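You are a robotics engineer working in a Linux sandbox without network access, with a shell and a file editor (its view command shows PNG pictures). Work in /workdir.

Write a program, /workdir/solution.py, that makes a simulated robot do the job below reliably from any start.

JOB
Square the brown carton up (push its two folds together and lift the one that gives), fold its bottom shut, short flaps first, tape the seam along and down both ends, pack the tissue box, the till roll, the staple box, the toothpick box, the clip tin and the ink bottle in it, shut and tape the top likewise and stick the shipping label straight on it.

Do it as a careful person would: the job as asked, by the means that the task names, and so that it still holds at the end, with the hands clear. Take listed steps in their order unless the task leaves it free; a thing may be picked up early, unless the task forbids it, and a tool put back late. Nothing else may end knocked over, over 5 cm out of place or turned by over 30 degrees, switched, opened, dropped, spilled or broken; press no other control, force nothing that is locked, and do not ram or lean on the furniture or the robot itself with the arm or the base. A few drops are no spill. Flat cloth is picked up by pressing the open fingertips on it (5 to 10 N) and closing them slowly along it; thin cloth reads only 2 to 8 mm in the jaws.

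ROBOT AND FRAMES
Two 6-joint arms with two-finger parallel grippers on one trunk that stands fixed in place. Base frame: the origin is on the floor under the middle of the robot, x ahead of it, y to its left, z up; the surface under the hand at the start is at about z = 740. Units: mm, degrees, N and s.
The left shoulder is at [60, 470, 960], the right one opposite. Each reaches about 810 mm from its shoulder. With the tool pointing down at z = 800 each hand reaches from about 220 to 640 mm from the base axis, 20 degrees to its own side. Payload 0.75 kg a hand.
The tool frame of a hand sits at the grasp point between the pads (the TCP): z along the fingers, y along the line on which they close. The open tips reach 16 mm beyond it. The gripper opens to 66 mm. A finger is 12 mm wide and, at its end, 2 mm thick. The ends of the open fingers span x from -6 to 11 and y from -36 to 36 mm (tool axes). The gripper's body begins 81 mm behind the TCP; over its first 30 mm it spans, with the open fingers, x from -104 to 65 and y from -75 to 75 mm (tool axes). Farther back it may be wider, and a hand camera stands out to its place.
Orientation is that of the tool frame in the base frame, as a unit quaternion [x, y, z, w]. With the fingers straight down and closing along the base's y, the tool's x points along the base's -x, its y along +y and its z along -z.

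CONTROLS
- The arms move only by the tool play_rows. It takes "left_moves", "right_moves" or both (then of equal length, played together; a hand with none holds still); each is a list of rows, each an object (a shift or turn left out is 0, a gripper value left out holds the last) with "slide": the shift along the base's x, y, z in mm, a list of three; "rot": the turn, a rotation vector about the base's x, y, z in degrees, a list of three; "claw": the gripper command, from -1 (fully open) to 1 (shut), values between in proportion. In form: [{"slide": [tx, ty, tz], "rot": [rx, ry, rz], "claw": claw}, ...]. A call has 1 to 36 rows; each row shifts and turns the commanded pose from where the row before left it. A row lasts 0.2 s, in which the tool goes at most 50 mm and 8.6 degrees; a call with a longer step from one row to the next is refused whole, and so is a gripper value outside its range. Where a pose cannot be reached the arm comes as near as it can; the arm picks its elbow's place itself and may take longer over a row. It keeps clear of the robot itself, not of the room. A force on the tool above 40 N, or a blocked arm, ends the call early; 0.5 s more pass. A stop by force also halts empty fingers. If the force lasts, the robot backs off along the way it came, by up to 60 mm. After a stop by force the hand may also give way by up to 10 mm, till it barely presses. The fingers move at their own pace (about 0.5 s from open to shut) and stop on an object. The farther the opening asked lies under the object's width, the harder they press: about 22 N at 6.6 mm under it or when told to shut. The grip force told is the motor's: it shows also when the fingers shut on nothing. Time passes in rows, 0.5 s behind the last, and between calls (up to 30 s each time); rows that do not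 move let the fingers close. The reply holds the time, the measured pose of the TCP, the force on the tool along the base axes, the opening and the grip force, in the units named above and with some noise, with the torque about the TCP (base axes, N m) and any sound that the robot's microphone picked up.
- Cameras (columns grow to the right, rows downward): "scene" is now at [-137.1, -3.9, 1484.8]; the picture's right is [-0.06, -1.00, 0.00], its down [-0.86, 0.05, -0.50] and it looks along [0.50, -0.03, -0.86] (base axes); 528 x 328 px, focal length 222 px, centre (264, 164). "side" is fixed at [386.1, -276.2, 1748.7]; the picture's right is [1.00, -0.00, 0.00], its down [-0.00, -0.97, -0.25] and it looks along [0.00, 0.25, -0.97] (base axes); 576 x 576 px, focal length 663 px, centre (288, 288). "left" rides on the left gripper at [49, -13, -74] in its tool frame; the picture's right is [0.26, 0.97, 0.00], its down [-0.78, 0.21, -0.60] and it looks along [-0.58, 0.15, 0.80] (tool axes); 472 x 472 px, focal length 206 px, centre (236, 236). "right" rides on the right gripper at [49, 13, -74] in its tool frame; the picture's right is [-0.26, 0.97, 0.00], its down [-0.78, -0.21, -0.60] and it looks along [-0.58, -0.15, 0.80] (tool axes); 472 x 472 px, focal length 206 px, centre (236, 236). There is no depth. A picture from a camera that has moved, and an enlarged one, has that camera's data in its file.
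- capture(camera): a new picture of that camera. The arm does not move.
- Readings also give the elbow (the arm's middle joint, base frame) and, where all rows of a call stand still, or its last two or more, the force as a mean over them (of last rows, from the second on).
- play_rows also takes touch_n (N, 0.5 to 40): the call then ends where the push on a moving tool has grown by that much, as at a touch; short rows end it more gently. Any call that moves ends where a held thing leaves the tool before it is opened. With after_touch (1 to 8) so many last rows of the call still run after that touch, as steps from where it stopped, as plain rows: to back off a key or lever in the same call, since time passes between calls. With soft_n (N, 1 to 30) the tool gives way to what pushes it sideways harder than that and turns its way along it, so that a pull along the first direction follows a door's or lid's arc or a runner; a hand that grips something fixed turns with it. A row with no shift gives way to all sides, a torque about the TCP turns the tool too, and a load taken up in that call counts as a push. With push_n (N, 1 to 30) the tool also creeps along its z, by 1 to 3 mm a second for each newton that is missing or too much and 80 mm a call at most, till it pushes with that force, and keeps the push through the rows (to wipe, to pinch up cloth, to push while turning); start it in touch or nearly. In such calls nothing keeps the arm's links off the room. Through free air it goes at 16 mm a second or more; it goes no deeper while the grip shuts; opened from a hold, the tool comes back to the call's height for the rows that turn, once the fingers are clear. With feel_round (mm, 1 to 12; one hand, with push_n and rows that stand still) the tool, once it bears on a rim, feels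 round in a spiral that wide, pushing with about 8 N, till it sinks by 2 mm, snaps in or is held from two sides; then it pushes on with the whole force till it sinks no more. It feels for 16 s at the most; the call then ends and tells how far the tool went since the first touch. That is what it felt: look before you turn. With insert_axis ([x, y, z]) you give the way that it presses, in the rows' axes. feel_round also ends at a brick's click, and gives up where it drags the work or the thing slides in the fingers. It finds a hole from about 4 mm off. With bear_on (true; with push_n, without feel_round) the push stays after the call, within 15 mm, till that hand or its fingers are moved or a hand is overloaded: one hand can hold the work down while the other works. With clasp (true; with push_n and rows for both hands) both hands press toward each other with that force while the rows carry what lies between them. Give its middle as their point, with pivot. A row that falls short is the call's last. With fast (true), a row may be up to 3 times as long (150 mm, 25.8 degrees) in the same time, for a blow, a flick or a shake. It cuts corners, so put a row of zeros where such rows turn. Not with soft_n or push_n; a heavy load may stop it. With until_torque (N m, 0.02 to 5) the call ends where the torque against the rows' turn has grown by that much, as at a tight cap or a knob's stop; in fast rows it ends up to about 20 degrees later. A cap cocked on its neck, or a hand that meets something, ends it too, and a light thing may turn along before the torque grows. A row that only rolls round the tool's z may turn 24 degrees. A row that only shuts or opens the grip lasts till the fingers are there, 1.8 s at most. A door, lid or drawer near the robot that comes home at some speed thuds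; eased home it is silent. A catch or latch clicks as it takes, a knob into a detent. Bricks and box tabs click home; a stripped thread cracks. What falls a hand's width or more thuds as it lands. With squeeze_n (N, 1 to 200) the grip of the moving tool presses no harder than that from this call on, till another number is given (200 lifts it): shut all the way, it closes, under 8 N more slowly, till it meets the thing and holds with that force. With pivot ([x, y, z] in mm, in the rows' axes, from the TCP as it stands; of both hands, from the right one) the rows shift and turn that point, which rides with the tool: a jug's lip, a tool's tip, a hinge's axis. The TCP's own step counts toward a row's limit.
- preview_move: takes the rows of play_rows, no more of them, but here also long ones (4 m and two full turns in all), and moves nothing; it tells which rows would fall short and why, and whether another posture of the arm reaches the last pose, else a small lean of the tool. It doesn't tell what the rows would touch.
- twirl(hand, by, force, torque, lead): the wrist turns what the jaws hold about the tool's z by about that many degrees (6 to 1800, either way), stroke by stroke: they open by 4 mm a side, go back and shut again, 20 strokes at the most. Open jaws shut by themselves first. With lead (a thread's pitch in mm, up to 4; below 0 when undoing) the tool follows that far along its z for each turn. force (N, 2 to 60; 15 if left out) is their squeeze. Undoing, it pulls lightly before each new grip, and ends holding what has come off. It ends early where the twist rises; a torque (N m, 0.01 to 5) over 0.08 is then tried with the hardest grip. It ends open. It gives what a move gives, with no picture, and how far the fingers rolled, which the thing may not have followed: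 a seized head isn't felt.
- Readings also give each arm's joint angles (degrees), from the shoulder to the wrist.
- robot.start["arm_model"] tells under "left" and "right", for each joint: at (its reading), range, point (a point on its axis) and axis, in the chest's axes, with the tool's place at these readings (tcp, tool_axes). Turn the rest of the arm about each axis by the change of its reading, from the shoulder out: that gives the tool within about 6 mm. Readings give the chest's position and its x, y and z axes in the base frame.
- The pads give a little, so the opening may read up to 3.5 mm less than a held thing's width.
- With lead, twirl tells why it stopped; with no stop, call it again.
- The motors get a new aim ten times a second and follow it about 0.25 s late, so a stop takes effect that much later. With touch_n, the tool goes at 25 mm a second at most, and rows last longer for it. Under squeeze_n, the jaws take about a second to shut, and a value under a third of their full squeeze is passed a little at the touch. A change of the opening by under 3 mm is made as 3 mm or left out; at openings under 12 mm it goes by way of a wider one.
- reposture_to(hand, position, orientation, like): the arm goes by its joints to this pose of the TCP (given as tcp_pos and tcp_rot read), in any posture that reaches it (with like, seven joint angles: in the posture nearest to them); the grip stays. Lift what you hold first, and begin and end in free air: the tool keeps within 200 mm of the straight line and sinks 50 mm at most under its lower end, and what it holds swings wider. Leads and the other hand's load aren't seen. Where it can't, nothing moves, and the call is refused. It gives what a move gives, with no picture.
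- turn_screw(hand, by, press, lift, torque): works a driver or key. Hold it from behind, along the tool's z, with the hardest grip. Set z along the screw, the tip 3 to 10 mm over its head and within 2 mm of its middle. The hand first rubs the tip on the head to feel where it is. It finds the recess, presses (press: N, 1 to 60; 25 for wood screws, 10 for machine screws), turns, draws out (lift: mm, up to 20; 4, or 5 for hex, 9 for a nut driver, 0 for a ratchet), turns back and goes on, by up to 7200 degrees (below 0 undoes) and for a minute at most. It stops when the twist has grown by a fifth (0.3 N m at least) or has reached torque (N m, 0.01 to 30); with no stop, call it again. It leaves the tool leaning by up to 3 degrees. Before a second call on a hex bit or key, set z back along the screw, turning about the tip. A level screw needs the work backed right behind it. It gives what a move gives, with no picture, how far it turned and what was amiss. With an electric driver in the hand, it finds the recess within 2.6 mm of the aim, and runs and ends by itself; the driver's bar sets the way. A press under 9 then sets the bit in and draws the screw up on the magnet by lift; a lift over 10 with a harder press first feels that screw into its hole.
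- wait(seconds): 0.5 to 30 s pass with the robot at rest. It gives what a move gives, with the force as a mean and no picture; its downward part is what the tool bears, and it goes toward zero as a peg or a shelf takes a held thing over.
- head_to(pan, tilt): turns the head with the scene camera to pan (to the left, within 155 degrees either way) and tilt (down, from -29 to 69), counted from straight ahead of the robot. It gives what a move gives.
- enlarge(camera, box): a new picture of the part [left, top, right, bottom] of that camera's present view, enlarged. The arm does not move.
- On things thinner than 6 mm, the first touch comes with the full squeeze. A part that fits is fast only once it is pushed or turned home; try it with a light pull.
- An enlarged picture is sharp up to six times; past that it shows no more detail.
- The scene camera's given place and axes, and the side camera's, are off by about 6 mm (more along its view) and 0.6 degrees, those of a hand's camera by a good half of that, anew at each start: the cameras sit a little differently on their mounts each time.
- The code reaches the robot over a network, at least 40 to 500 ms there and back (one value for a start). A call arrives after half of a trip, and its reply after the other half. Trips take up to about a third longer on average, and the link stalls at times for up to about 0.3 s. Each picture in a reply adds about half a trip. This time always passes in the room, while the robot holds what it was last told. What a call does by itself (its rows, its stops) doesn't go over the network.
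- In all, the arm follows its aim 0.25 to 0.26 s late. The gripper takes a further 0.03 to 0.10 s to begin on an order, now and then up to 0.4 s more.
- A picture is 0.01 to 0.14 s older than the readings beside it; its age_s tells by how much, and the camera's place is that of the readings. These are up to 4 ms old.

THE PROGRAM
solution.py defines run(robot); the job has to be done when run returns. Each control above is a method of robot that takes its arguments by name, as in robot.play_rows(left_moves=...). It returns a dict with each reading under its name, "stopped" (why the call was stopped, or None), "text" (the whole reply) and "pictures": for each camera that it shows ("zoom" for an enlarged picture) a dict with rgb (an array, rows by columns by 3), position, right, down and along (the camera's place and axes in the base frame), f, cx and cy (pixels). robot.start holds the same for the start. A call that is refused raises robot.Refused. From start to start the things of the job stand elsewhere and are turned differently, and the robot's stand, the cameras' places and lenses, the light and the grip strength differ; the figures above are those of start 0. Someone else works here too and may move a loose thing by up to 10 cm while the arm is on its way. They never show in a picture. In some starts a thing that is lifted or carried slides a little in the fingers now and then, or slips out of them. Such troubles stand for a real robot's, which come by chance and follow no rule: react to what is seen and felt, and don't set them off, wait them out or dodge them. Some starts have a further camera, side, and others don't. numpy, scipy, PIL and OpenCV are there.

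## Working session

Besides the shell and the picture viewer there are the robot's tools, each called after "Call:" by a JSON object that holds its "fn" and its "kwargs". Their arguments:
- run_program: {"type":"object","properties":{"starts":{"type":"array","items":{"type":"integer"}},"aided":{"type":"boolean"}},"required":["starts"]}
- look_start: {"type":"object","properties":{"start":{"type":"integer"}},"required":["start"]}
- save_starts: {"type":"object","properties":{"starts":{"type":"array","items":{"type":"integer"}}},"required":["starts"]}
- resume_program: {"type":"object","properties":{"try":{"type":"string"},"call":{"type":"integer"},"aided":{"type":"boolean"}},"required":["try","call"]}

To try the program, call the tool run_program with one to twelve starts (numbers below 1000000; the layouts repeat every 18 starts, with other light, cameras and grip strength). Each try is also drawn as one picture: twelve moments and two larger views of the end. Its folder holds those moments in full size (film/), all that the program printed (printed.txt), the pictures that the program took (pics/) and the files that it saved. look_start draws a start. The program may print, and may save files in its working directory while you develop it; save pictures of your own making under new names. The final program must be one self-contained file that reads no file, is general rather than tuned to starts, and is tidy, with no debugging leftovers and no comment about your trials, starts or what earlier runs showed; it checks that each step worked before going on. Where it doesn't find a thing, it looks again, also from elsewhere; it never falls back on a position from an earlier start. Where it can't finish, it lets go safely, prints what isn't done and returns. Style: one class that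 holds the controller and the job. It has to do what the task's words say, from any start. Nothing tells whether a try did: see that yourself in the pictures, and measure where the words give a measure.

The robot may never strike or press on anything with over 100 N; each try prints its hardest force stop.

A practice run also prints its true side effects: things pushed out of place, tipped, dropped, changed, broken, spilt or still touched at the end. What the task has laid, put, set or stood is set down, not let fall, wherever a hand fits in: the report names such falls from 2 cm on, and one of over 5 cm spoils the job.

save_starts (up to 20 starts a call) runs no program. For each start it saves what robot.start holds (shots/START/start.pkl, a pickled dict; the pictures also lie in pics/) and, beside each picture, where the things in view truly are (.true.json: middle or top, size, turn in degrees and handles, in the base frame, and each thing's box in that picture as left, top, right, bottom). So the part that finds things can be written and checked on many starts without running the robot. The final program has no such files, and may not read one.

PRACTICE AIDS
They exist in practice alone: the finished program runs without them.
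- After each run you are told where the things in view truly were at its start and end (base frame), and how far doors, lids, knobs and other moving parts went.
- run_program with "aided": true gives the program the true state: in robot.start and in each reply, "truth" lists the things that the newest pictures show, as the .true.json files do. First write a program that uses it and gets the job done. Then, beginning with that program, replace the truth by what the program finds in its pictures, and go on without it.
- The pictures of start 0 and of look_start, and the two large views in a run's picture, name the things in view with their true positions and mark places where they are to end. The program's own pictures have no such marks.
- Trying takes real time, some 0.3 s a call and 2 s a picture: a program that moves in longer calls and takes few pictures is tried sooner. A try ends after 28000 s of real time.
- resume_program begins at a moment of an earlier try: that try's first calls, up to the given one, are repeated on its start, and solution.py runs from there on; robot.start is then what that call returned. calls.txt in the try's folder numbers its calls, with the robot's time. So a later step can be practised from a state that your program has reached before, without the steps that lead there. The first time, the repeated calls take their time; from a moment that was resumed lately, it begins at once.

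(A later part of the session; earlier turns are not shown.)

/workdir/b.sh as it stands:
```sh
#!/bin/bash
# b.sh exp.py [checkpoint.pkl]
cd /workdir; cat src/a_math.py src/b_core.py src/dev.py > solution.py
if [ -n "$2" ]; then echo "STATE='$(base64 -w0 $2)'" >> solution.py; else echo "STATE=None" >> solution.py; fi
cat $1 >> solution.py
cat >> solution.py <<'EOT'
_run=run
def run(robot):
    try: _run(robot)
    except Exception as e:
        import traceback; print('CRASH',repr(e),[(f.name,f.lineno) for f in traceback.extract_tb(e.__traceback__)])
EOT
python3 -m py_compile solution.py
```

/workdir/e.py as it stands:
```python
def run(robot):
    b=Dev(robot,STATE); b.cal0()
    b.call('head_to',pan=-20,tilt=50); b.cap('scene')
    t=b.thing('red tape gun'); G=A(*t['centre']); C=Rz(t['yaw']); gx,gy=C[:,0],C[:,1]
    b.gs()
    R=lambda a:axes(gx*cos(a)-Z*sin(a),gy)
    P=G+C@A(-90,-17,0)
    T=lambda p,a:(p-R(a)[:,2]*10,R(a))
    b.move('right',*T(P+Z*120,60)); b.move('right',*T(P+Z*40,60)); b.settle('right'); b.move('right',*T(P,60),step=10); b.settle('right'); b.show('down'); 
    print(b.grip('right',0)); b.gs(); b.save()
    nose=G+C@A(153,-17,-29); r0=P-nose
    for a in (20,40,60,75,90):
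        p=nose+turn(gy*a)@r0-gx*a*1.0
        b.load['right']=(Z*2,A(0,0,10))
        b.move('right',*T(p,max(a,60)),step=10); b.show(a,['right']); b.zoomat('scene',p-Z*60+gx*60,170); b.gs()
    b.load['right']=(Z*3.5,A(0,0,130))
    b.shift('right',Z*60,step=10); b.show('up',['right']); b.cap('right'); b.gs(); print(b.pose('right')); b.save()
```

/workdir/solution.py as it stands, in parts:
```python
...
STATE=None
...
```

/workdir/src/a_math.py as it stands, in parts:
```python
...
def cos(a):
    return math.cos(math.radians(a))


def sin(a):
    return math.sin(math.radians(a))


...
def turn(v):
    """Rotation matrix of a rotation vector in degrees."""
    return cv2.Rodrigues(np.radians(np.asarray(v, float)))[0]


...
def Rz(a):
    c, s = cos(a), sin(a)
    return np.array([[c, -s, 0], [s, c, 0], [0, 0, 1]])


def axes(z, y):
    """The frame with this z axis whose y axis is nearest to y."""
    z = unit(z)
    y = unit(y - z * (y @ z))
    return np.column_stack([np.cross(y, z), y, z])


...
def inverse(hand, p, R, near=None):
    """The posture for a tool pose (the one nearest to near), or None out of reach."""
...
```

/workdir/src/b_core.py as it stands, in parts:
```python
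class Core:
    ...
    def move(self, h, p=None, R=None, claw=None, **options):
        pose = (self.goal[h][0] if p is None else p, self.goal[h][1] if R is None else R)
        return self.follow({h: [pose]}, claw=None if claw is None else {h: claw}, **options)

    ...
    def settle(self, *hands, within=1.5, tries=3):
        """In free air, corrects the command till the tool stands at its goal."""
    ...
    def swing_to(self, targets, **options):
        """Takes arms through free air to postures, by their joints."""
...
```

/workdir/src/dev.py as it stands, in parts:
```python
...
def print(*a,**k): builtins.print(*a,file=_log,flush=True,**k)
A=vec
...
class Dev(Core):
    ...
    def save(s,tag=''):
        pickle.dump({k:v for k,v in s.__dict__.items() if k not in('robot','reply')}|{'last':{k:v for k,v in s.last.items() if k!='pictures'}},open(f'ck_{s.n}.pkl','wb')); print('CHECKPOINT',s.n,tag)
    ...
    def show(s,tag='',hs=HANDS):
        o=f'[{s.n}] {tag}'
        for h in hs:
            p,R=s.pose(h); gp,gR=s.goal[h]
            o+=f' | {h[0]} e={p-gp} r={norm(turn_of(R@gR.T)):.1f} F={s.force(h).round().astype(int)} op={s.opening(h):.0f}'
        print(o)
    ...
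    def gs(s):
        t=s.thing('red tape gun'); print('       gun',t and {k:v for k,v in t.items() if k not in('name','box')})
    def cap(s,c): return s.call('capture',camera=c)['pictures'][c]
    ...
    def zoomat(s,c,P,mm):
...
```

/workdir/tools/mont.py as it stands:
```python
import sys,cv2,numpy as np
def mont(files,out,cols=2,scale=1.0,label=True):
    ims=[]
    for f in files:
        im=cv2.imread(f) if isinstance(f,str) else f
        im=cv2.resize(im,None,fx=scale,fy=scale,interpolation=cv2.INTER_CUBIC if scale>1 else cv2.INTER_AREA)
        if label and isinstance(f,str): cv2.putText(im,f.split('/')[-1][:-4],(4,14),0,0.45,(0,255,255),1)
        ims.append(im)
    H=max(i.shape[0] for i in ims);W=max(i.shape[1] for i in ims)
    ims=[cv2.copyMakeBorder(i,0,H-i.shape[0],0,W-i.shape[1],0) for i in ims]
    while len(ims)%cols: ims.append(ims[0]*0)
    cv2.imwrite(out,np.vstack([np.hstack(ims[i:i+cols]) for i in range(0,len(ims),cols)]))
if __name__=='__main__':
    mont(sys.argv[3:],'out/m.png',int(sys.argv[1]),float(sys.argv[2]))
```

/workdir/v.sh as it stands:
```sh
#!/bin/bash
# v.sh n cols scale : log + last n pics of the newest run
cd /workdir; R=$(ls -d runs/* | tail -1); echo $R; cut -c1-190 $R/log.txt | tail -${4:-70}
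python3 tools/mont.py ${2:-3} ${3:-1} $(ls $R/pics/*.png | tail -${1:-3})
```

Call:
{"fn": "run_program", "kwargs": {"starts": [0], "aided": true}}

```text
start 0: the program ran to its end; ended at 2 s after 2 calls; force stops 0; side effects: none; picture: runs/031_start0/film.png
truly, at the start (base frame, mm): brown carton middle [420.0, -77.0, 742.0], turned -102.0 degrees; tissue box middle [375.0, 215.0, 768.0], turned 78.0 degrees; brown carton inside top [376.0, -68.0, 823.0], turned -102.0 degrees; till roll middle [528.0, 184.0, 776.0], turned -12.0 degrees; staple box middle [355.0, 120.0, 761.0], turned 78.0 degrees; toothpick box middle [508.0, 88.0, 763.0], turned 78.0 degrees; clip tin middle [432.0, 104.0, 762.0], turned -12.0 degrees; ink bottle middle [451.0, 199.0, 779.0], turned -12.0 degrees; shipping label middle [474.0, 312.0, 823.0], turned -12.0 degrees; goods board middle [458.0, 233.0, 744.0], turned -12.0 degrees; label feeder middle [479.0, 337.0, 785.0], turned -12.0 degrees; brown carton left bottom flap middle [340.0, -34.0, 748.0], turned to 0.0 degrees (shut 90.0, open 0.0); brown carton front bottom flap middle [331.0, -58.0, 742.0], turned to 0.0 degrees (shut 90.0, open 0.0); brown carton back bottom flap middle [297.0, -214.0, 751.0], turned to 0.0 degrees (shut 90.0, open 0.0); brown carton left wall middle [425.0, -52.0, 748.0], turned to 2.0 degrees (shut 90.0, open 0.0); brown carton back wall middle [386.0, -233.0, 751.0], turned to 178.0 degrees (shut 90.0, open 0.0)
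truly, at the end (base frame, mm): brown carton middle [420.0, -77.0, 742.0], turned -102.0 degrees; tissue box middle [375.0, 215.0, 768.0], turned 78.0 degrees; brown carton inside top [376.0, -68.0, 823.0], turned -102.0 degrees; till roll middle [528.0, 184.0, 776.0], turned -12.0 degrees; staple box middle [355.0, 120.0, 761.0], turned 78.0 degrees; toothpick box middle [508.0, 88.0, 763.0], turned 78.0 degrees; clip tin middle [432.0, 104.0, 762.0], turned -12.0 degrees; ink bottle middle [451.0, 199.0, 779.0], turned -12.0 degrees; shipping label middle [474.0, 312.0, 823.0], turned -12.0 degrees; goods board middle [458.0, 233.0, 744.0], turned -12.0 degrees; label feeder middle [479.0, 337.0, 785.0], turned -12.0 degrees; brown carton left bottom flap middle [340.0, -34.0, 748.0], turned to 0.0 degrees (shut 90.0, open 0.0); brown carton front bottom flap middle [331.0, -58.0, 742.0], turned to 0.0 degrees (shut 90.0, open 0.0); brown carton back bottom flap middle [297.0, -214.0, 751.0], turned to 0.0 degrees (shut 90.0, open 0.0); brown carton left wall middle [425.0, -52.0, 748.0], turned to 2.0 degrees (shut 90.0, open 0.0); brown carton back wall middle [386.0, -233.0, 751.0], turned to 178.0 degrees (shut 90.0, open 0.0)
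truly, parts that move: brown carton left bottom flap turns from 90 (shut) to 0 (open) degrees: 0 at the start, 0 to 0 on the way, 0 at the end; brown carton front bottom flap turns from 90 (shut) to 0 (open) degrees: 0 at the start, 0 to 0 on the way, 0 at the end; brown carton back bottom flap turns from 90 (shut) to 0 (open) degrees: 0 at the start, 0 to 0 on the way, 0 at the end; brown carton left wall turns from 90 (shut) to 0 (open) degrees: 2 at the start, 2 to 2 on the way, 2 at the end; brown carton back wall turns from 90 (shut) to 0 (open) degrees: 178 at the start, 178 to 178 on the way, 178 at the end
```

```bash
cd /workdir && ./v.sh 6 3 1
```

```text
runs/031_start0
CRASH TypeError("'NoneType' object is not subscriptable") [('run', 357), ('run', 341)]
```

View /workdir/out/m.png

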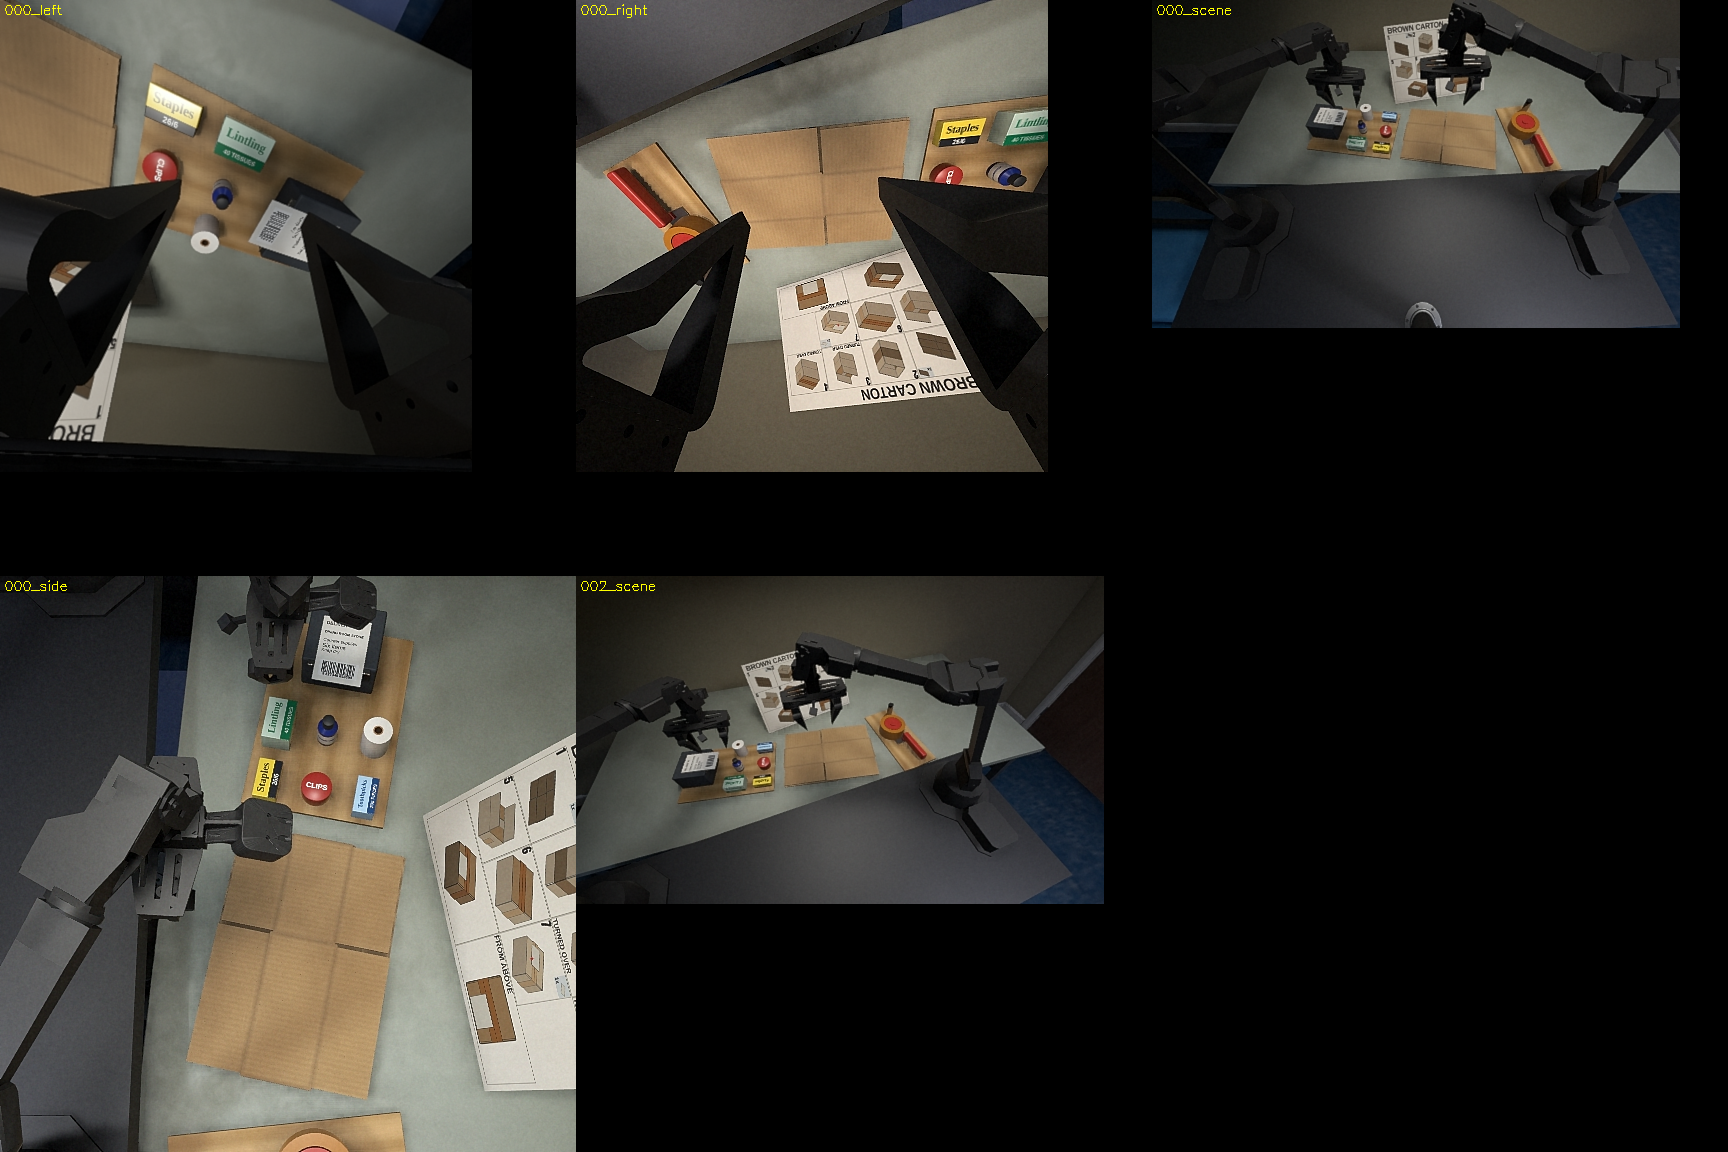

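```bash
cd /workdir && sed -i "s/t=b.thing('red tape gun'); G=A(\*t\['centre'\]); C=Rz(t\['yaw'\])/G=A(381,-464,777); C=Rz(5)/" e.py && ./b.sh e.py; cat runs/018_start0/log.txt | cut -c1-300
```

```text
       gun None
[ -3.   -6.2 128.4   0.   57.8 172. ]
[8]  | l e=[-0.3  0.6 -2.7] r=0.4 F=[ 6 -4  1] op=66 | r e=[-0.9 -0.9  0.1] r=0.4 F=[1 2 3] op=50
[0.9, 1.4, 3.4] [-0.03, 0.08, -0.08]
[10]  | l e=[-0.3  0.6 -2.7] r=0.4 F=[ 6 -5  2] op=66 | r e=[-1.6 -1.3 -1.1] r=0.5 F=[-2  0  2] op=22
21.6 21.8
       gun {'centre': [381.0, -463.0, 777.0], 'size': [307.0, 125.0, 58.0], 'yaw': 4.0, 'tilt': 0, 'foot_top_z': [748.0, 806.0], 'handles': [[290.0, -487.0, 777.0]]}
CHECKPOINT 10 
[11]  | l e=[-0.3  0.6 -2.7] r=0.4 F=[ 6 -4  2] op=66 | r e=[-4.6 -1.8 -1.8] r=0.5 F=[ 0  1 -9] op=22
       gun {'centre': [379.0, -463.0, 853.0], 'size': [307.0, 125.0, 58.0], 'yaw': 5.0, 'tilt': 33, 'foot_top_z': [744.0, 961.0], 'handles': [[303.0, -487.0, 904.0]]}
[-0.5, 0.9, -8.5] [-0.07, 0.07, -0.02]
       gun {'centre': [380.0, -463.0, 853.0], 'size': [307.0, 125.0, 58.0], 'yaw': 5.0, 'tilt': 34, 'foot_top_z': [744.0, 962.0], 'handles': [[304.0, -487.0, 905.0]]}
CHECKPOINT 15 
```

Call:
{"fn": "run_program", "kwargs": {"starts": [0], "aided": true}}

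```text
start 0: the program ran to its end; ended at 30 s after 21 calls; force stops 0; side effects: tc gun is still touched; picture: runs/032_start0/film.png
truly, at the start (base frame, mm): brown carton middle [420.0, -77.0, 742.0], turned -102.0 degrees; tissue box middle [375.0, 215.0, 768.0], turned 78.0 degrees; brown carton inside top [376.0, -68.0, 823.0], turned -102.0 degrees; till roll middle [528.0, 184.0, 776.0], turned -12.0 degrees; staple box middle [355.0, 120.0, 761.0], turned 78.0 degrees; toothpick box middle [508.0, 88.0, 763.0], turned 78.0 degrees; clip tin middle [432.0, 104.0, 762.0], turned -12.0 degrees; ink bottle middle [451.0, 199.0, 779.0], turned -12.0 degrees; shipping label middle [474.0, 312.0, 823.0], turned -12.0 degrees; goods board middle [458.0, 233.0, 744.0], turned -12.0 degrees; label feeder middle [479.0, 337.0, 785.0], turned -12.0 degrees; brown carton left bottom flap middle [340.0, -34.0, 748.0], turned to 0.0 degrees (shut 90.0, open 0.0); brown carton front bottom flap middle [331.0, -58.0, 742.0], turned to 0.0 degrees (shut 90.0, open 0.0); brown carton back bottom flap middle [297.0, -214.0, 751.0], turned to 0.0 degrees (shut 90.0, open 0.0); brown carton left wall middle [425.0, -52.0, 748.0], turned to 2.0 degrees (shut 90.0, open 0.0); brown carton back wall middle [386.0, -233.0, 751.0], turned to 178.0 degrees (shut 90.0, open 0.0)
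truly, at the end (base frame, mm): brown carton middle [420.0, -77.0, 742.0], turned -102.0 degrees; tissue box middle [375.0, 215.0, 768.0], turned 78.0 degrees; brown carton inside top [376.0, -68.0, 823.0], turned -102.0 degrees; till roll middle [528.0, 184.0, 776.0], turned -12.0 degrees; staple box middle [355.0, 120.0, 761.0], turned 78.0 degrees; toothpick box middle [508.0, 88.0, 763.0], turned 78.0 degrees; clip tin middle [432.0, 104.0, 762.0], turned -12.0 degrees; ink bottle middle [451.0, 199.0, 779.0], turned -12.0 degrees; shipping label middle [474.0, 312.0, 823.0], turned -12.0 degrees; red tape gun middle [475.0, -458.0, 955.0], turned -54.0 degrees; goods board middle [458.0, 233.0, 744.0], turned -12.0 degrees; label feeder middle [479.0, 337.0, 785.0], turned -12.0 degrees; tape gun board middle [383.0, -467.0, 744.0], turned -85.0 degrees; brown carton left bottom flap middle [340.0, -34.0, 748.0], turned to 0.0 degrees (shut 90.0, open 0.0); brown carton left wall middle [425.0, -52.0, 748.0], turned to 2.0 degrees (shut 90.0, open 0.0); brown carton front bottom flap middle [331.0, -58.0, 742.0], turned to 0.0 degrees (shut 90.0, open 0.0)
truly, parts that move: brown carton left bottom flap turns from 90 (shut) to 0 (open) degrees: 0 at the start, 0 to 0 on the way, 0 at the end; brown carton front bottom flap turns from 90 (shut) to 0 (open) degrees: 0 at the start, 0 to 0 on the way, 0 at the end; brown carton back bottom flap turns from 90 (shut) to 0 (open) degrees: 0 at the start, 0 to 0 on the way, 0 at the end; brown carton left wall turns from 90 (shut) to 0 (open) degrees: 2 at the start, 2 to 2 on the way, 2 at the end; brown carton back wall turns from 90 (shut) to 0 (open) degrees: 178 at the start, 178 to 178 on the way, 178 at the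 end; brown carton back top flap turns from 90 (shut) to 0 (open) degrees: 0 at the start, 0 to 0 on the way, 0 at the end
```

```bash
cd /workdir && ./v.sh 6 3 1
```

```text
runs/032_start0
       gun None
[7] down | l e=[ 0.  -0.5 -0. ] r=0.1 F=[ 4 -3  2] op=66 | r e=[-1.3  0.2 -0.7] r=0.7 F=[ 2 -2  4] op=66
21.8
       gun {'centre': [381.0, -462.0, 777.0], 'size': [307.0, 125.0, 58.0], 'yaw': 4.0, 'tilt': 0, 'foot_top_z': [748.0, 806.0], 'handles': [[289.0, -486.0, 777.0]]}
CHECKPOINT 8 
[9] 20 | r e=[-2.6  0.7 -1.2] r=0.5 F=[ 1  2 -8] op=22
       gun {'centre': [381.0, -460.0, 826.0], 'size': [307.0, 125.0, 58.0], 'yaw': 6.0, 'tilt': 20, 'foot_top_z': [745.0, 906.0], 'handles': [[295.0, -486.0, 858.0]]}
[12] 40 | r e=[-3.8 -2.2 -2.8] r=0.9 F=[  1  -1 -10] op=22
       gun {'centre': [396.0, -463.0, 864.0], 'size': [307.0, 125.0, 58.0], 'yaw': 5.0, 'tilt': 40, 'foot_top_z': [743.0, 985.0], 'handles': [[326.0, -486.0, 924.0]]}
[14] 60 | r e=[-3.8 -3.2 -4.2] r=1.4 F=[-6 -1 -7] op=22
       gun {'centre': [424.0, -461.0, 888.0], 'size': [307.0, 125.0, 58.0], 'yaw': 4.0, 'tilt': 59, 'foot_top_z': [741.0, 1036.0], 'handles': [[378.0, -482.0, 969.0]]}
[16] 75 | r e=[-1.7 -3.7 -2. ] r=1.5 F=[-6 -1 -5] op=22
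       gun {'centre': [450.0, -461.0, 898.0], 'size': [307.0, 125.0, 58.0], 'yaw': 0.0, 'tilt': 74, 'foot_top_z': [741.0, 1055.0], 'handles': [[425.0, -478.0, 989.0]]}
[18] 90 | r e=[-1.6 -4.   1.8] r=1.7 F=[-9  0 -4] op=22
       gun {'centre': [476.0, -460.0, 900.0], 'size': [307.0, 125.0, 58.0], 'yaw': -46.0, 'tilt': 88, 'foot_top_z': [744.0, 1056.0], 'handles': [[474.0, -474.0, 994.0]]}
[20] up | r e=[-1.1 -3.4 -3.6] r=1.7 F=[ 1  0 -8] op=22
       gun {'centre': [475.0, -458.0, 955.0], 'size': [307.0, 125.0, 58.0], 'yaw': -54.0, 'tilt': 89, 'foot_top_z': [799.0, 1111.0], 'handles': [[474.0, -473.0, 1049.0]]}
(array([ 473.1, -476.3, 1057.4]), array([[-1. , -0.1, -0. ],
       [-0.1,  1. , -0. ],
       [ 0. , -0. , -1. ]]))
CHECKPOINT 21 
```

View /workdir/out/m.png

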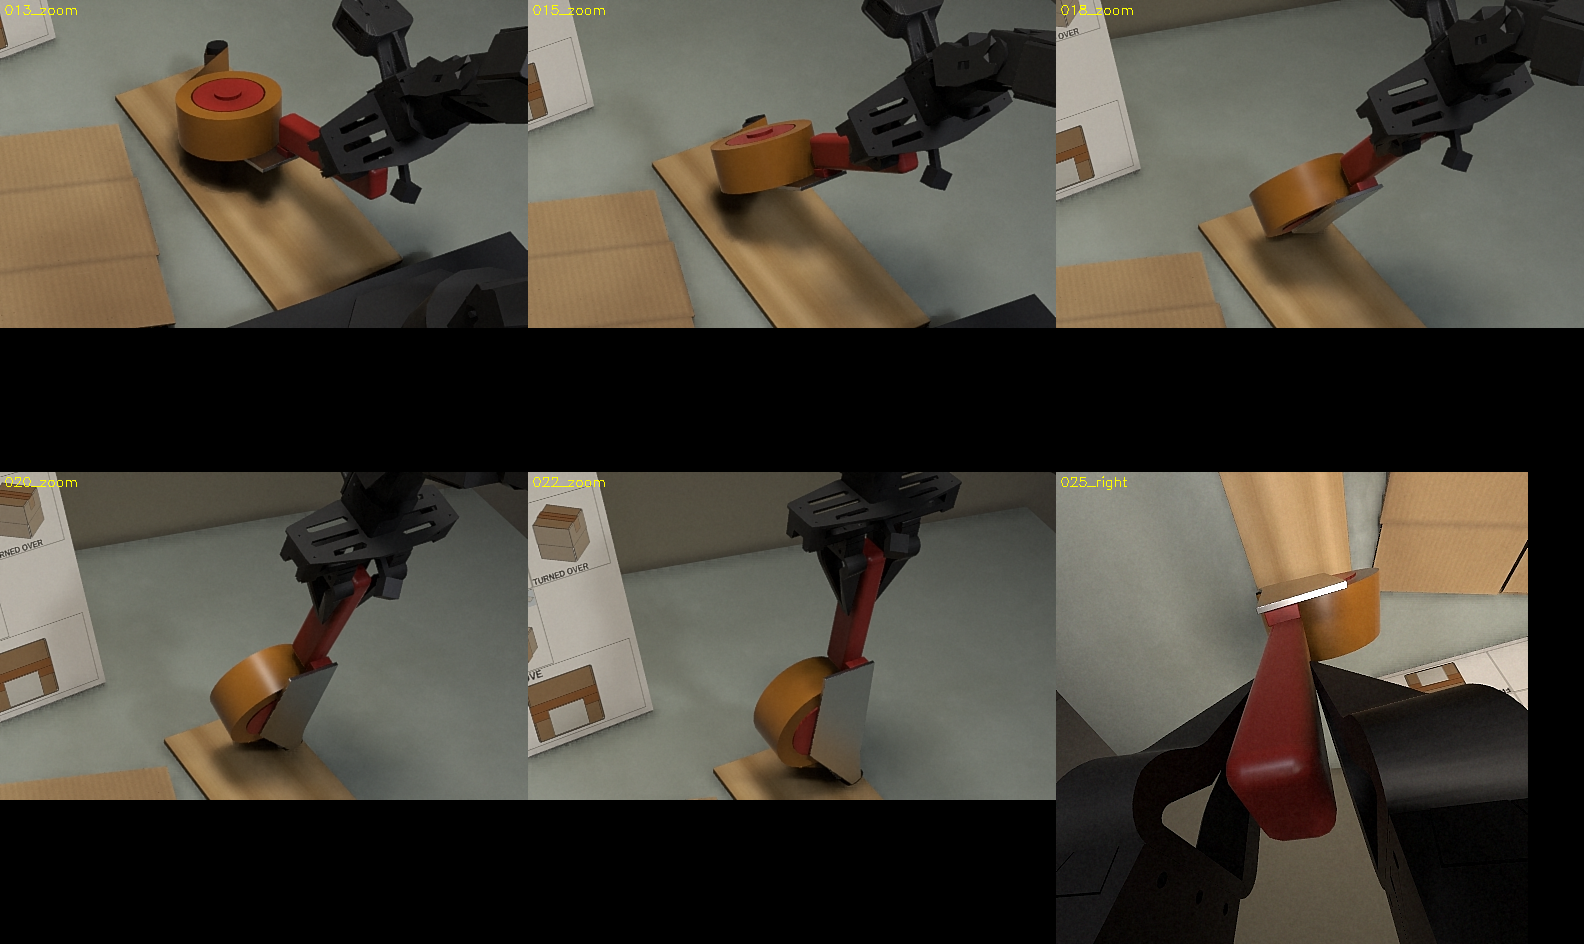

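```bash
cd /workdir
cat > e.py <<'EOF'
def run(robot):
    b=Dev(robot,STATE)
    C=Rz(-102); u,v=C[:,0],C[:,1]; O=A(420,-77,740); W=lambda a,c,z:O+C@A(a,c,z)
    ROL=A(0,-33,241.5); b.point['right']=ROL
    def G(p,lean):
        R=axes(-Z*cos(lean)-u*sin(lean),-u); return p-R@ROL,R
    RL=axes(-Z*cos(35)+u*sin(35),-v); 
    if RL[:,0]@u>0: RL=RL@Rz(180)
    b.swing_to({'left':inverse('left',W(-75,0,80),RL,b.posture['left'])}); print(b.posture['left'])
    b.push['left']=-Z*8; b.move('left',W(-75,0,23),step=10)
    b.move('right',*G(W(70,0,70),20)); b.settle('right'); b.cap('left'); b.zoomat('left',W(70,0,70),60); b.gs()
    b.move('right',*G(W(70,0,28),20),step=8); b.show('above'); b.save()
    b.push['right']=-Z*5; b.move('right',*G(W(70,0,23),20),step=3); b.show('press'); b.zoomat('left',W(70,0,25),60)
    for a in(100,130,160,190):
        b.move('right',*G(W(a,0,24),20),step=6); b.show(a); print(b.reply['text'][:0])
    b.zoomat('left',W(150,0,25),70); b.zoomat('scene',W(130,0,50),120); b.gs(); b.save()
    print([ {k:v for k,v in t.items() if k!='box'} for t in b.reply['truth'] if 'tape' in t['name']])
    b.push['right']=Z*0; b.move('right',*G(W(200,0,70),20),step=6); b.show('lift'); b.zoomat('scene',W(130,0,50),120); b.gs(); b.save()
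EOF
./b.sh e.py runs/032_start0/ck_21.pkl
```

```text
(no output)
```

Call:
{"fn": "resume_program", "kwargs": {"try": "032_start0", "call": 21, "aided": true}}

```text
start 0: the program ran to its end; ended at 57 s after 17 calls; force stops 0; side effects: tc carton left is still touched; tc gun is still touched; picture: runs/033_start0/film.png
truly, at the start (base frame, mm): brown carton middle [420.0, -77.0, 742.0], turned -102.0 degrees; tissue box middle [375.0, 215.0, 768.0], turned 78.0 degrees; brown carton inside top [376.0, -68.0, 823.0], turned -102.0 degrees; till roll middle [528.0, 184.0, 776.0], turned -12.0 degrees; staple box middle [355.0, 120.0, 761.0], turned 78.0 degrees; toothpick box middle [508.0, 88.0, 763.0], turned 78.0 degrees; clip tin middle [432.0, 104.0, 762.0], turned -12.0 degrees; ink bottle middle [451.0, 199.0, 779.0], turned -12.0 degrees; shipping label middle [474.0, 312.0, 823.0], turned -12.0 degrees; goods board middle [458.0, 233.0, 744.0], turned -12.0 degrees; label feeder middle [479.0, 337.0, 785.0], turned -12.0 degrees; brown carton left bottom flap middle [340.0, -34.0, 748.0], turned to 0.0 degrees (shut 90.0, open 0.0); brown carton front bottom flap middle [331.0, -58.0, 742.0], turned to 0.0 degrees (shut 90.0, open 0.0); brown carton back bottom flap middle [297.0, -214.0, 751.0], turned to 0.0 degrees (shut 90.0, open 0.0); brown carton left wall middle [425.0, -52.0, 748.0], turned to 2.0 degrees (shut 90.0, open 0.0); brown carton back wall middle [386.0, -233.0, 751.0], turned to 178.0 degrees (shut 90.0, open 0.0)
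truly, at the end (base frame, mm): brown carton middle [424.0, -85.0, 742.0], turned -102.0 degrees; tissue box middle [375.0, 215.0, 768.0], turned 78.0 degrees; brown carton inside top [380.0, -75.0, 823.0], turned -102.0 degrees; till roll middle [528.0, 184.0, 776.0], turned -12.0 degrees; staple box middle [355.0, 120.0, 761.0], turned 78.0 degrees; toothpick box middle [508.0, 88.0, 763.0], turned 78.0 degrees; clip tin middle [432.0, 104.0, 762.0], turned -12.0 degrees; ink bottle middle [451.0, 199.0, 779.0], turned -12.0 degrees; shipping label middle [474.0, 312.0, 823.0], turned -12.0 degrees; brown carton left wall middle [429.0, -60.0, 748.0], turned to 2.0 degrees (shut 90.0, open 0.0); brown carton left bottom flap middle [344.0, -42.0, 748.0], turned to 0.0 degrees (shut 90.0, open 0.0); brown carton left top flap middle [515.0, -79.0, 748.0], turned to 0.0 degrees (shut 90.0, open 0.0); brown carton front bottom flap middle [334.0, -66.0, 742.0], turned to 0.0 degrees (shut 90.0, open 0.0); brown carton front top flap middle [513.0, -104.0, 742.0], turned to 0.0 degrees (shut 90.0, open 0.0); red tape gun middle [380.0, -271.0, 955.0], turned 74.0 degrees; goods board middle [458.0, 233.0, 744.0], turned -12.0 degrees
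truly, parts that move: brown carton left bottom flap turns from 90 (shut) to 0 (open) degrees: 0 at the start, 0 to 0 on the way, 0 at the end; brown carton front bottom flap turns from 90 (shut) to 0 (open) degrees: 0 at the start, 0 to 0 on the way, 0 at the end; brown carton back bottom flap turns from 90 (shut) to 0 (open) degrees: 0 at the start, 0 to 0 on the way, 0 at the end; brown carton left wall turns from 90 (shut) to 0 (open) degrees: 2 at the start, 2 to 2 on the way, 2 at the end; brown carton back wall turns from 90 (shut) to 0 (open) degrees: 178 at the start, 178 to 178 on the way, 178 at the end; brown carton back top flap turns from 90 (shut) to 0 (open) degrees: 0 at the start, 0 to 0 on the way, 0 at the end; brown carton left top flap turns from 90 (shut) to 0 (open) degrees: 0 at the start, 0 to 0 on the way, 0 at the end; brown carton front top flap turns from 90 (shut) to 0 (open) degrees: 0 at the start, 0 to 0 on the way, 0 at the end
```

```bash
cd /workdir && ./v.sh 6 3 1
```

```text
runs/033_start0
[ 42.2  49.3  65.6  38.6  52.7 -80.5]
       gun {'centre': [407.0, -143.0, 957.0], 'size': [307.0, 125.0, 58.0], 'yaw': 73.0, 'tilt': 88, 'foot_top_z': [791.0, 1123.0], 'handles': [[394.0, -190.0, 1039.0]]}
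[28] above | l e=[1.9 3.2 2.3] r=0.7 F=[-6  8 17] op=66 | r e=[-0.2 -0.4  2.2] r=0.3 F=[0 1 0] op=22
CHECKPOINT 28 
[29] press | l e=[1.9 3.2 2.3] r=0.7 F=[-6  8 16] op=66 | r e=[0.9 0.4 4.2] r=0.9 F=[ 3  2 12] op=22
[31] 100 | l e=[1.9 3.2 2.3] r=0.7 F=[-6  7 16] op=66 | r e=[0.5 0.7 2.8] r=0.8 F=[7 5 5] op=22

[32] 130 | l e=[2.2 2.9 2.5] r=0.6 F=[-6  8 16] op=66 | r e=[0.3 1.2 2.9] r=0.5 F=[6 5 4] op=22

[33] 160 | l e=[2.  3.2 1.4] r=0.6 F=[-6  8 16] op=66 | r e=[0.3 1.4 3.5] r=0.9 F=[7 4 5] op=22

[34] 190 | l e=[2.  3.2 1.4] r=0.6 F=[-6  8 16] op=66 | r e=[0.3 2.1 3.2] r=1.0 F=[6 4 6] op=22

       gun {'centre': [383.0, -259.0, 915.0], 'size': [307.0, 125.0, 58.0], 'yaw': 73.0, 'tilt': 88, 'foot_top_z': [749.0, 1082.0], 'handles': [[370.0, -306.0, 997.0]]}
CHECKPOINT 36 
[{'name': 'red tape gun', 'centre': [383.0, -259.0, 915.0], 'size': [307.0, 125.0, 58.0], 'yaw': 73.0, 'tilt': 88, 'foot_top_z': [749.0, 1082.0], 'handles': [[370.0, -306.0, 997.0]]}]
[37] lift | l e=[2.  3.2 1.4] r=0.6 F=[-6  7 16] op=66 | r e=[ 0.7 -0.7 -2.6] r=0.1 F=[ 1  2 -9] op=22
       gun {'centre': [380.0, -271.0, 955.0], 'size': [307.0, 125.0, 58.0], 'yaw': 74.0, 'tilt': 89, 'foot_top_z': [789.0, 1121.0], 'handles': [[369.0, -318.0, 1037.0]]}
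CHECKPOINT 38 
```

View /workdir/out/m.png

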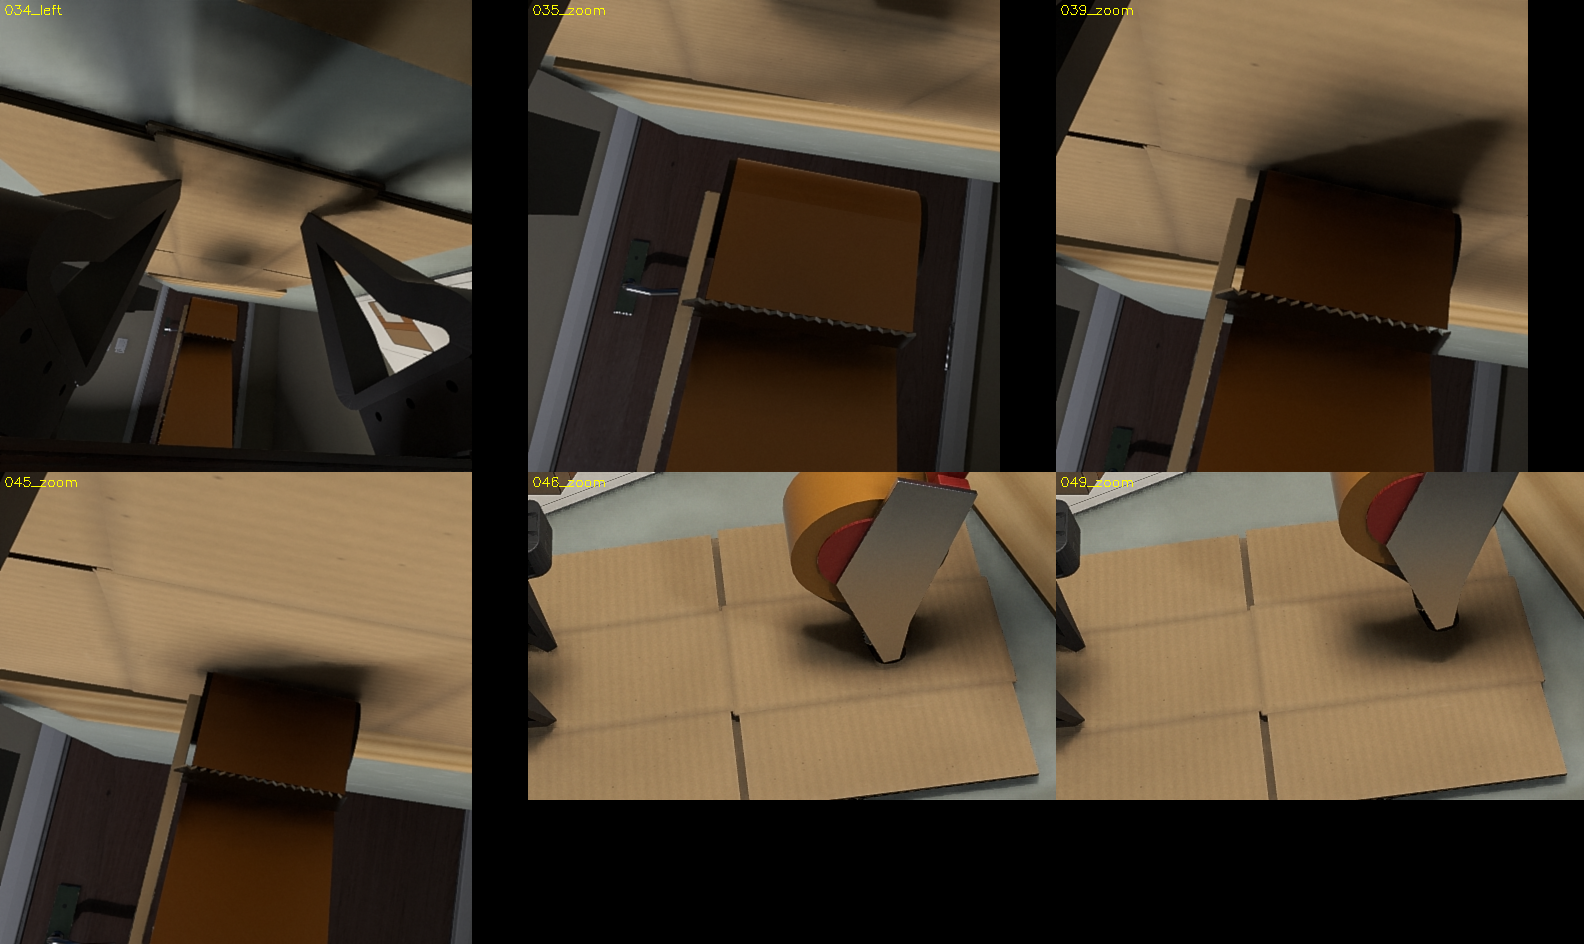

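```bash
cd /workdir && cat > e.py <<'EOF'
def run(robot):
    b=Dev(robot,STATE)
    C=Rz(-102); u,v=C[:,0],C[:,1]; O=A(420,-77,740); W=lambda a,c,z:O+C@A(a,c,z)
    ROL=A(0,-33,241.5); b.point['right']=ROL
    def G(p,lean,r=0):
        R=turn(u*r)@axes(-Z*cos(lean)-u*sin(lean),-u); return p-R@ROL,R
    b.push['right']=-Z*14; b.move('right',*G(W(70,0,23),20,-2),step=3,hold=3); b.show('press'); b.zoomat('left',W(70,0,25),60)
    for a in(85,100,115):
        b.move('right',*G(W(a,0,24),20,-2),step=4); b.show(a)
    print(b.reply['text'])
    b.zoomat('left',W(100,0,25),70); b.zoomat('scene',W(130,0,50),120); b.gs(); b.save()
    b.move('right',*G(W(115,0,24),50,-2),step=10); b.show('lean')
    for a in(140,165,190):
        b.move('right',*G(W(a,0,24),50,-2),step=4); b.show(a)
    b.zoomat('left',W(150,0,25),70); b.zoomat('scene',W(130,0,50),120); b.gs(); b.save()
    b.push['right']=Z*0; b.move('right',*G(W(200,0,70),50),step=6); b.show('lift'); b.zoomat('scene',W(130,0,50),120); b.gs(); b.save()
EOF
./b.sh e.py runs/033_start0/ck_28.pkl
```

```text
(no output)
```

Call:
{"fn": "resume_program", "kwargs": {"try": "033_start0", "call": 28, "aided": true}}

```text
start 0: the program ran to its end; ended at 66 s after 15 calls; force stops 0; side effects: tc carton left is still touched; tc gun is still touched; picture: runs/034_start0/film.png
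truly, at the start (base frame, mm): brown carton middle [420.0, -77.0, 742.0], turned -102.0 degrees; tissue box middle [375.0, 215.0, 768.0], turned 78.0 degrees; brown carton inside top [376.0, -68.0, 823.0], turned -102.0 degrees; till roll middle [528.0, 184.0, 776.0], turned -12.0 degrees; staple box middle [355.0, 120.0, 761.0], turned 78.0 degrees; toothpick box middle [508.0, 88.0, 763.0], turned 78.0 degrees; clip tin middle [432.0, 104.0, 762.0], turned -12.0 degrees; ink bottle middle [451.0, 199.0, 779.0], turned -12.0 degrees; shipping label middle [474.0, 312.0, 823.0], turned -12.0 degrees; goods board middle [458.0, 233.0, 744.0], turned -12.0 degrees; label feeder middle [479.0, 337.0, 785.0], turned -12.0 degrees; brown carton left bottom flap middle [340.0, -34.0, 748.0], turned to 0.0 degrees (shut 90.0, open 0.0); brown carton front bottom flap middle [331.0, -58.0, 742.0], turned to 0.0 degrees (shut 90.0, open 0.0); brown carton back bottom flap middle [297.0, -214.0, 751.0], turned to 0.0 degrees (shut 90.0, open 0.0); brown carton left wall middle [425.0, -52.0, 748.0], turned to 2.0 degrees (shut 90.0, open 0.0); brown carton back wall middle [386.0, -233.0, 751.0], turned to 178.0 degrees (shut 90.0, open 0.0)
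truly, at the end (base frame, mm): brown carton middle [424.0, -85.0, 742.0], turned -102.0 degrees; tissue box middle [375.0, 215.0, 768.0], turned 78.0 degrees; brown carton inside top [380.0, -76.0, 823.0], turned -102.0 degrees; till roll middle [528.0, 184.0, 776.0], turned -12.0 degrees; staple box middle [355.0, 120.0, 761.0], turned 78.0 degrees; toothpick box middle [508.0, 88.0, 763.0], turned 78.0 degrees; clip tin middle [432.0, 104.0, 762.0], turned -12.0 degrees; ink bottle middle [451.0, 199.0, 779.0], turned -12.0 degrees; shipping label middle [474.0, 312.0, 823.0], turned -12.0 degrees; brown carton left wall middle [429.0, -60.0, 748.0], turned to 2.0 degrees (shut 90.0, open 0.0); brown carton left bottom flap middle [344.0, -42.0, 748.0], turned to 0.0 degrees (shut 90.0, open 0.0); brown carton left top flap middle [515.0, -79.0, 748.0], turned to 0.0 degrees (shut 90.0, open 0.0); brown carton front bottom flap middle [334.0, -66.0, 742.0], turned to 0.0 degrees (shut 90.0, open 0.0); red tape gun middle [364.0, -342.0, 935.0], turned 78.0 degrees; brown carton front top flap middle [513.0, -104.0, 742.0], turned to 0.0 degrees (shut 90.0, open 0.0); goods board middle [458.0, 233.0, 744.0], turned -12.0 degrees
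truly, parts that move: brown carton left bottom flap turns from 90 (shut) to 0 (open) degrees: 0 at the start, 0 to 0 on the way, 0 at the end; brown carton front bottom flap turns from 90 (shut) to 0 (open) degrees: 0 at the start, 0 to 0 on the way, 0 at the end; brown carton back bottom flap turns from 90 (shut) to 0 (open) degrees: 0 at the start, 0 to 0 on the way, 0 at the end; brown carton left wall turns from 90 (shut) to 0 (open) degrees: 2 at the start, 2 to 2 on the way, 2 at the end; brown carton back wall turns from 90 (shut) to 0 (open) degrees: 178 at the start, 178 to 178 on the way, 178 at the end; brown carton left top flap turns from 90 (shut) to 0 (open) degrees: 0 at the start, 0 to 0 on the way, 0 at the end; brown carton front top flap turns from 90 (shut) to 0 (open) degrees: 0 at the start, 0 to 0 on the way, 0 at the end; brown carton right wall turns from 90 (shut) to 0 (open) degrees: 2 at the start, 2 to 2 on the way, 2 at the end
```

```bash
cd /workdir && ./v.sh 6 3 1
```

```text
runs/034_start0
[29] press | l e=[1.9 3.2 2.3] r=0.7 F=[-7  9 16] op=66 | r e=[ 3.4 -7.6 -2.9] r=1.8 F=[-5 -3 11] op=23
[31] 85 | l e=[1.9 3.2 2.3] r=0.7 F=[-6 10 16] op=66 | r e=[-0.  -4.6 -2.9] r=1.7 F=[4 5 9] op=23
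[32] 100 | l e=[1.7 3.5 1.3] r=0.8 F=[-5  8 16] op=66 | r e=[-0.4 -4.4 -3.5] r=1.9 F=[5 5 9] op=23
[33] 115 | l e=[2.  3.2 1.4] r=0.6 F=[-5  6 17] op=66 | r e=[ 0.3 -5.  -3. ] r=1.8 F=[6 4 9] op=23
clock: 51.4
left_tcp_pos: [436.7, -2.8, 767.8]
left_tcp_rot: [0.729, 0.617, -0.229, 0.188]
left_wrist_force: [-5.3, 6.5, 16.8]
left_ft_torque: [0.26, 0.49, -0.26]
left_opening: 65.9
left_gripper_force: 0.1
left_joint angles: [42.3, 54.6, 0.0, 66.1, 40.6, 47.3, -82.2]
left_elbow: [266.2, 282.0, 1085.0]
right_tcp_pos: [394.0, -243.3, 1000.3]
right_tcp_rot: [0.07, 0.984, 0.16, 0.024]
right_wrist_force: [5.5, 4.2, 8.6]
right_ft_torque: [0.82, -0.44, -0.08]
right_opening: 23.0
right_gripper_force: 22.1
right_joint angles: [27.2, 1.6, 0.0, 101.6, 15.7, 65.6, 30.2]
right_elbow: [120.0, -439.0, 1257.9]
right joints allow a turn about the tool's z of: [140.0, -200.0]
chest position: [-0.2, 0.1, 959.9]
chest axes: [[1.0, 0.0, 0.0003], [0.0, 1.0, -0.0001], [-0.0003, 0.0001, 1.0]]
head pan, tilt: [-20.0, 50.0]
       gun {'centre': [403.0, -188.0, 915.0], 'size': [307.0, 125.0, 58.0], 'yaw': 79.0, 'tilt': 90, 'foot_top_z': [749.0, 1080.0], 'handles': [[393.0, -242.0, 992.0]]}
CHECKPOINT 35 
[36] lean | l e=[2.  3.2 1.4] r=0.6 F=[-6  9 18] op=66 | r e=[ -7.1 -10.2 -15.3] r=5.1 F=[2 1 8] op=28
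[37] 140 | l e=[2.  3.2 1.4] r=0.6 F=[-7  7 16] op=66 | r e=[-10.2  -7.4 -17. ] r=5.4 F=[4 1 7] op=28
[38] 165 | l e=[2.  3.2 1.4] r=0.6 F=[-6  8 16] op=66 | r e=[-11.6  -6.7 -17.2] r=5.5 F=[-2  4  5] op=28
[39] 190 | l e=[2.4 2.8 2. ] r=0.6 F=[-6  8 16] op=66 | r e=[-10.9  -7.7 -16.4] r=5.6 F=[-4  4  4] op=28
       gun {'centre': [355.0, -335.0, 886.0], 'size': [307.0, 125.0, 58.0], 'yaw': 82.0, 'tilt': 93, 'foot_top_z': [747.0, 1025.0], 'handles': [[343.0, -421.0, 924.0]]}
CHECKPOINT 41 
[42] lift | l e=[2.4 2.8 2. ] r=0.6 F=[-6  7 16] op=66 | r e=[ 0.3  0.4 -0.4] r=0.5 F=[ 2  0 -9] op=22
       gun {'centre': [364.0, -342.0, 935.0], 'size': [307.0, 125.0, 58.0], 'yaw': 78.0, 'tilt': 90, 'foot_top_z': [787.0, 1083.0], 'handles': [[346.0, -422.0, 984.0]]}
CHECKPOINT 43 
```

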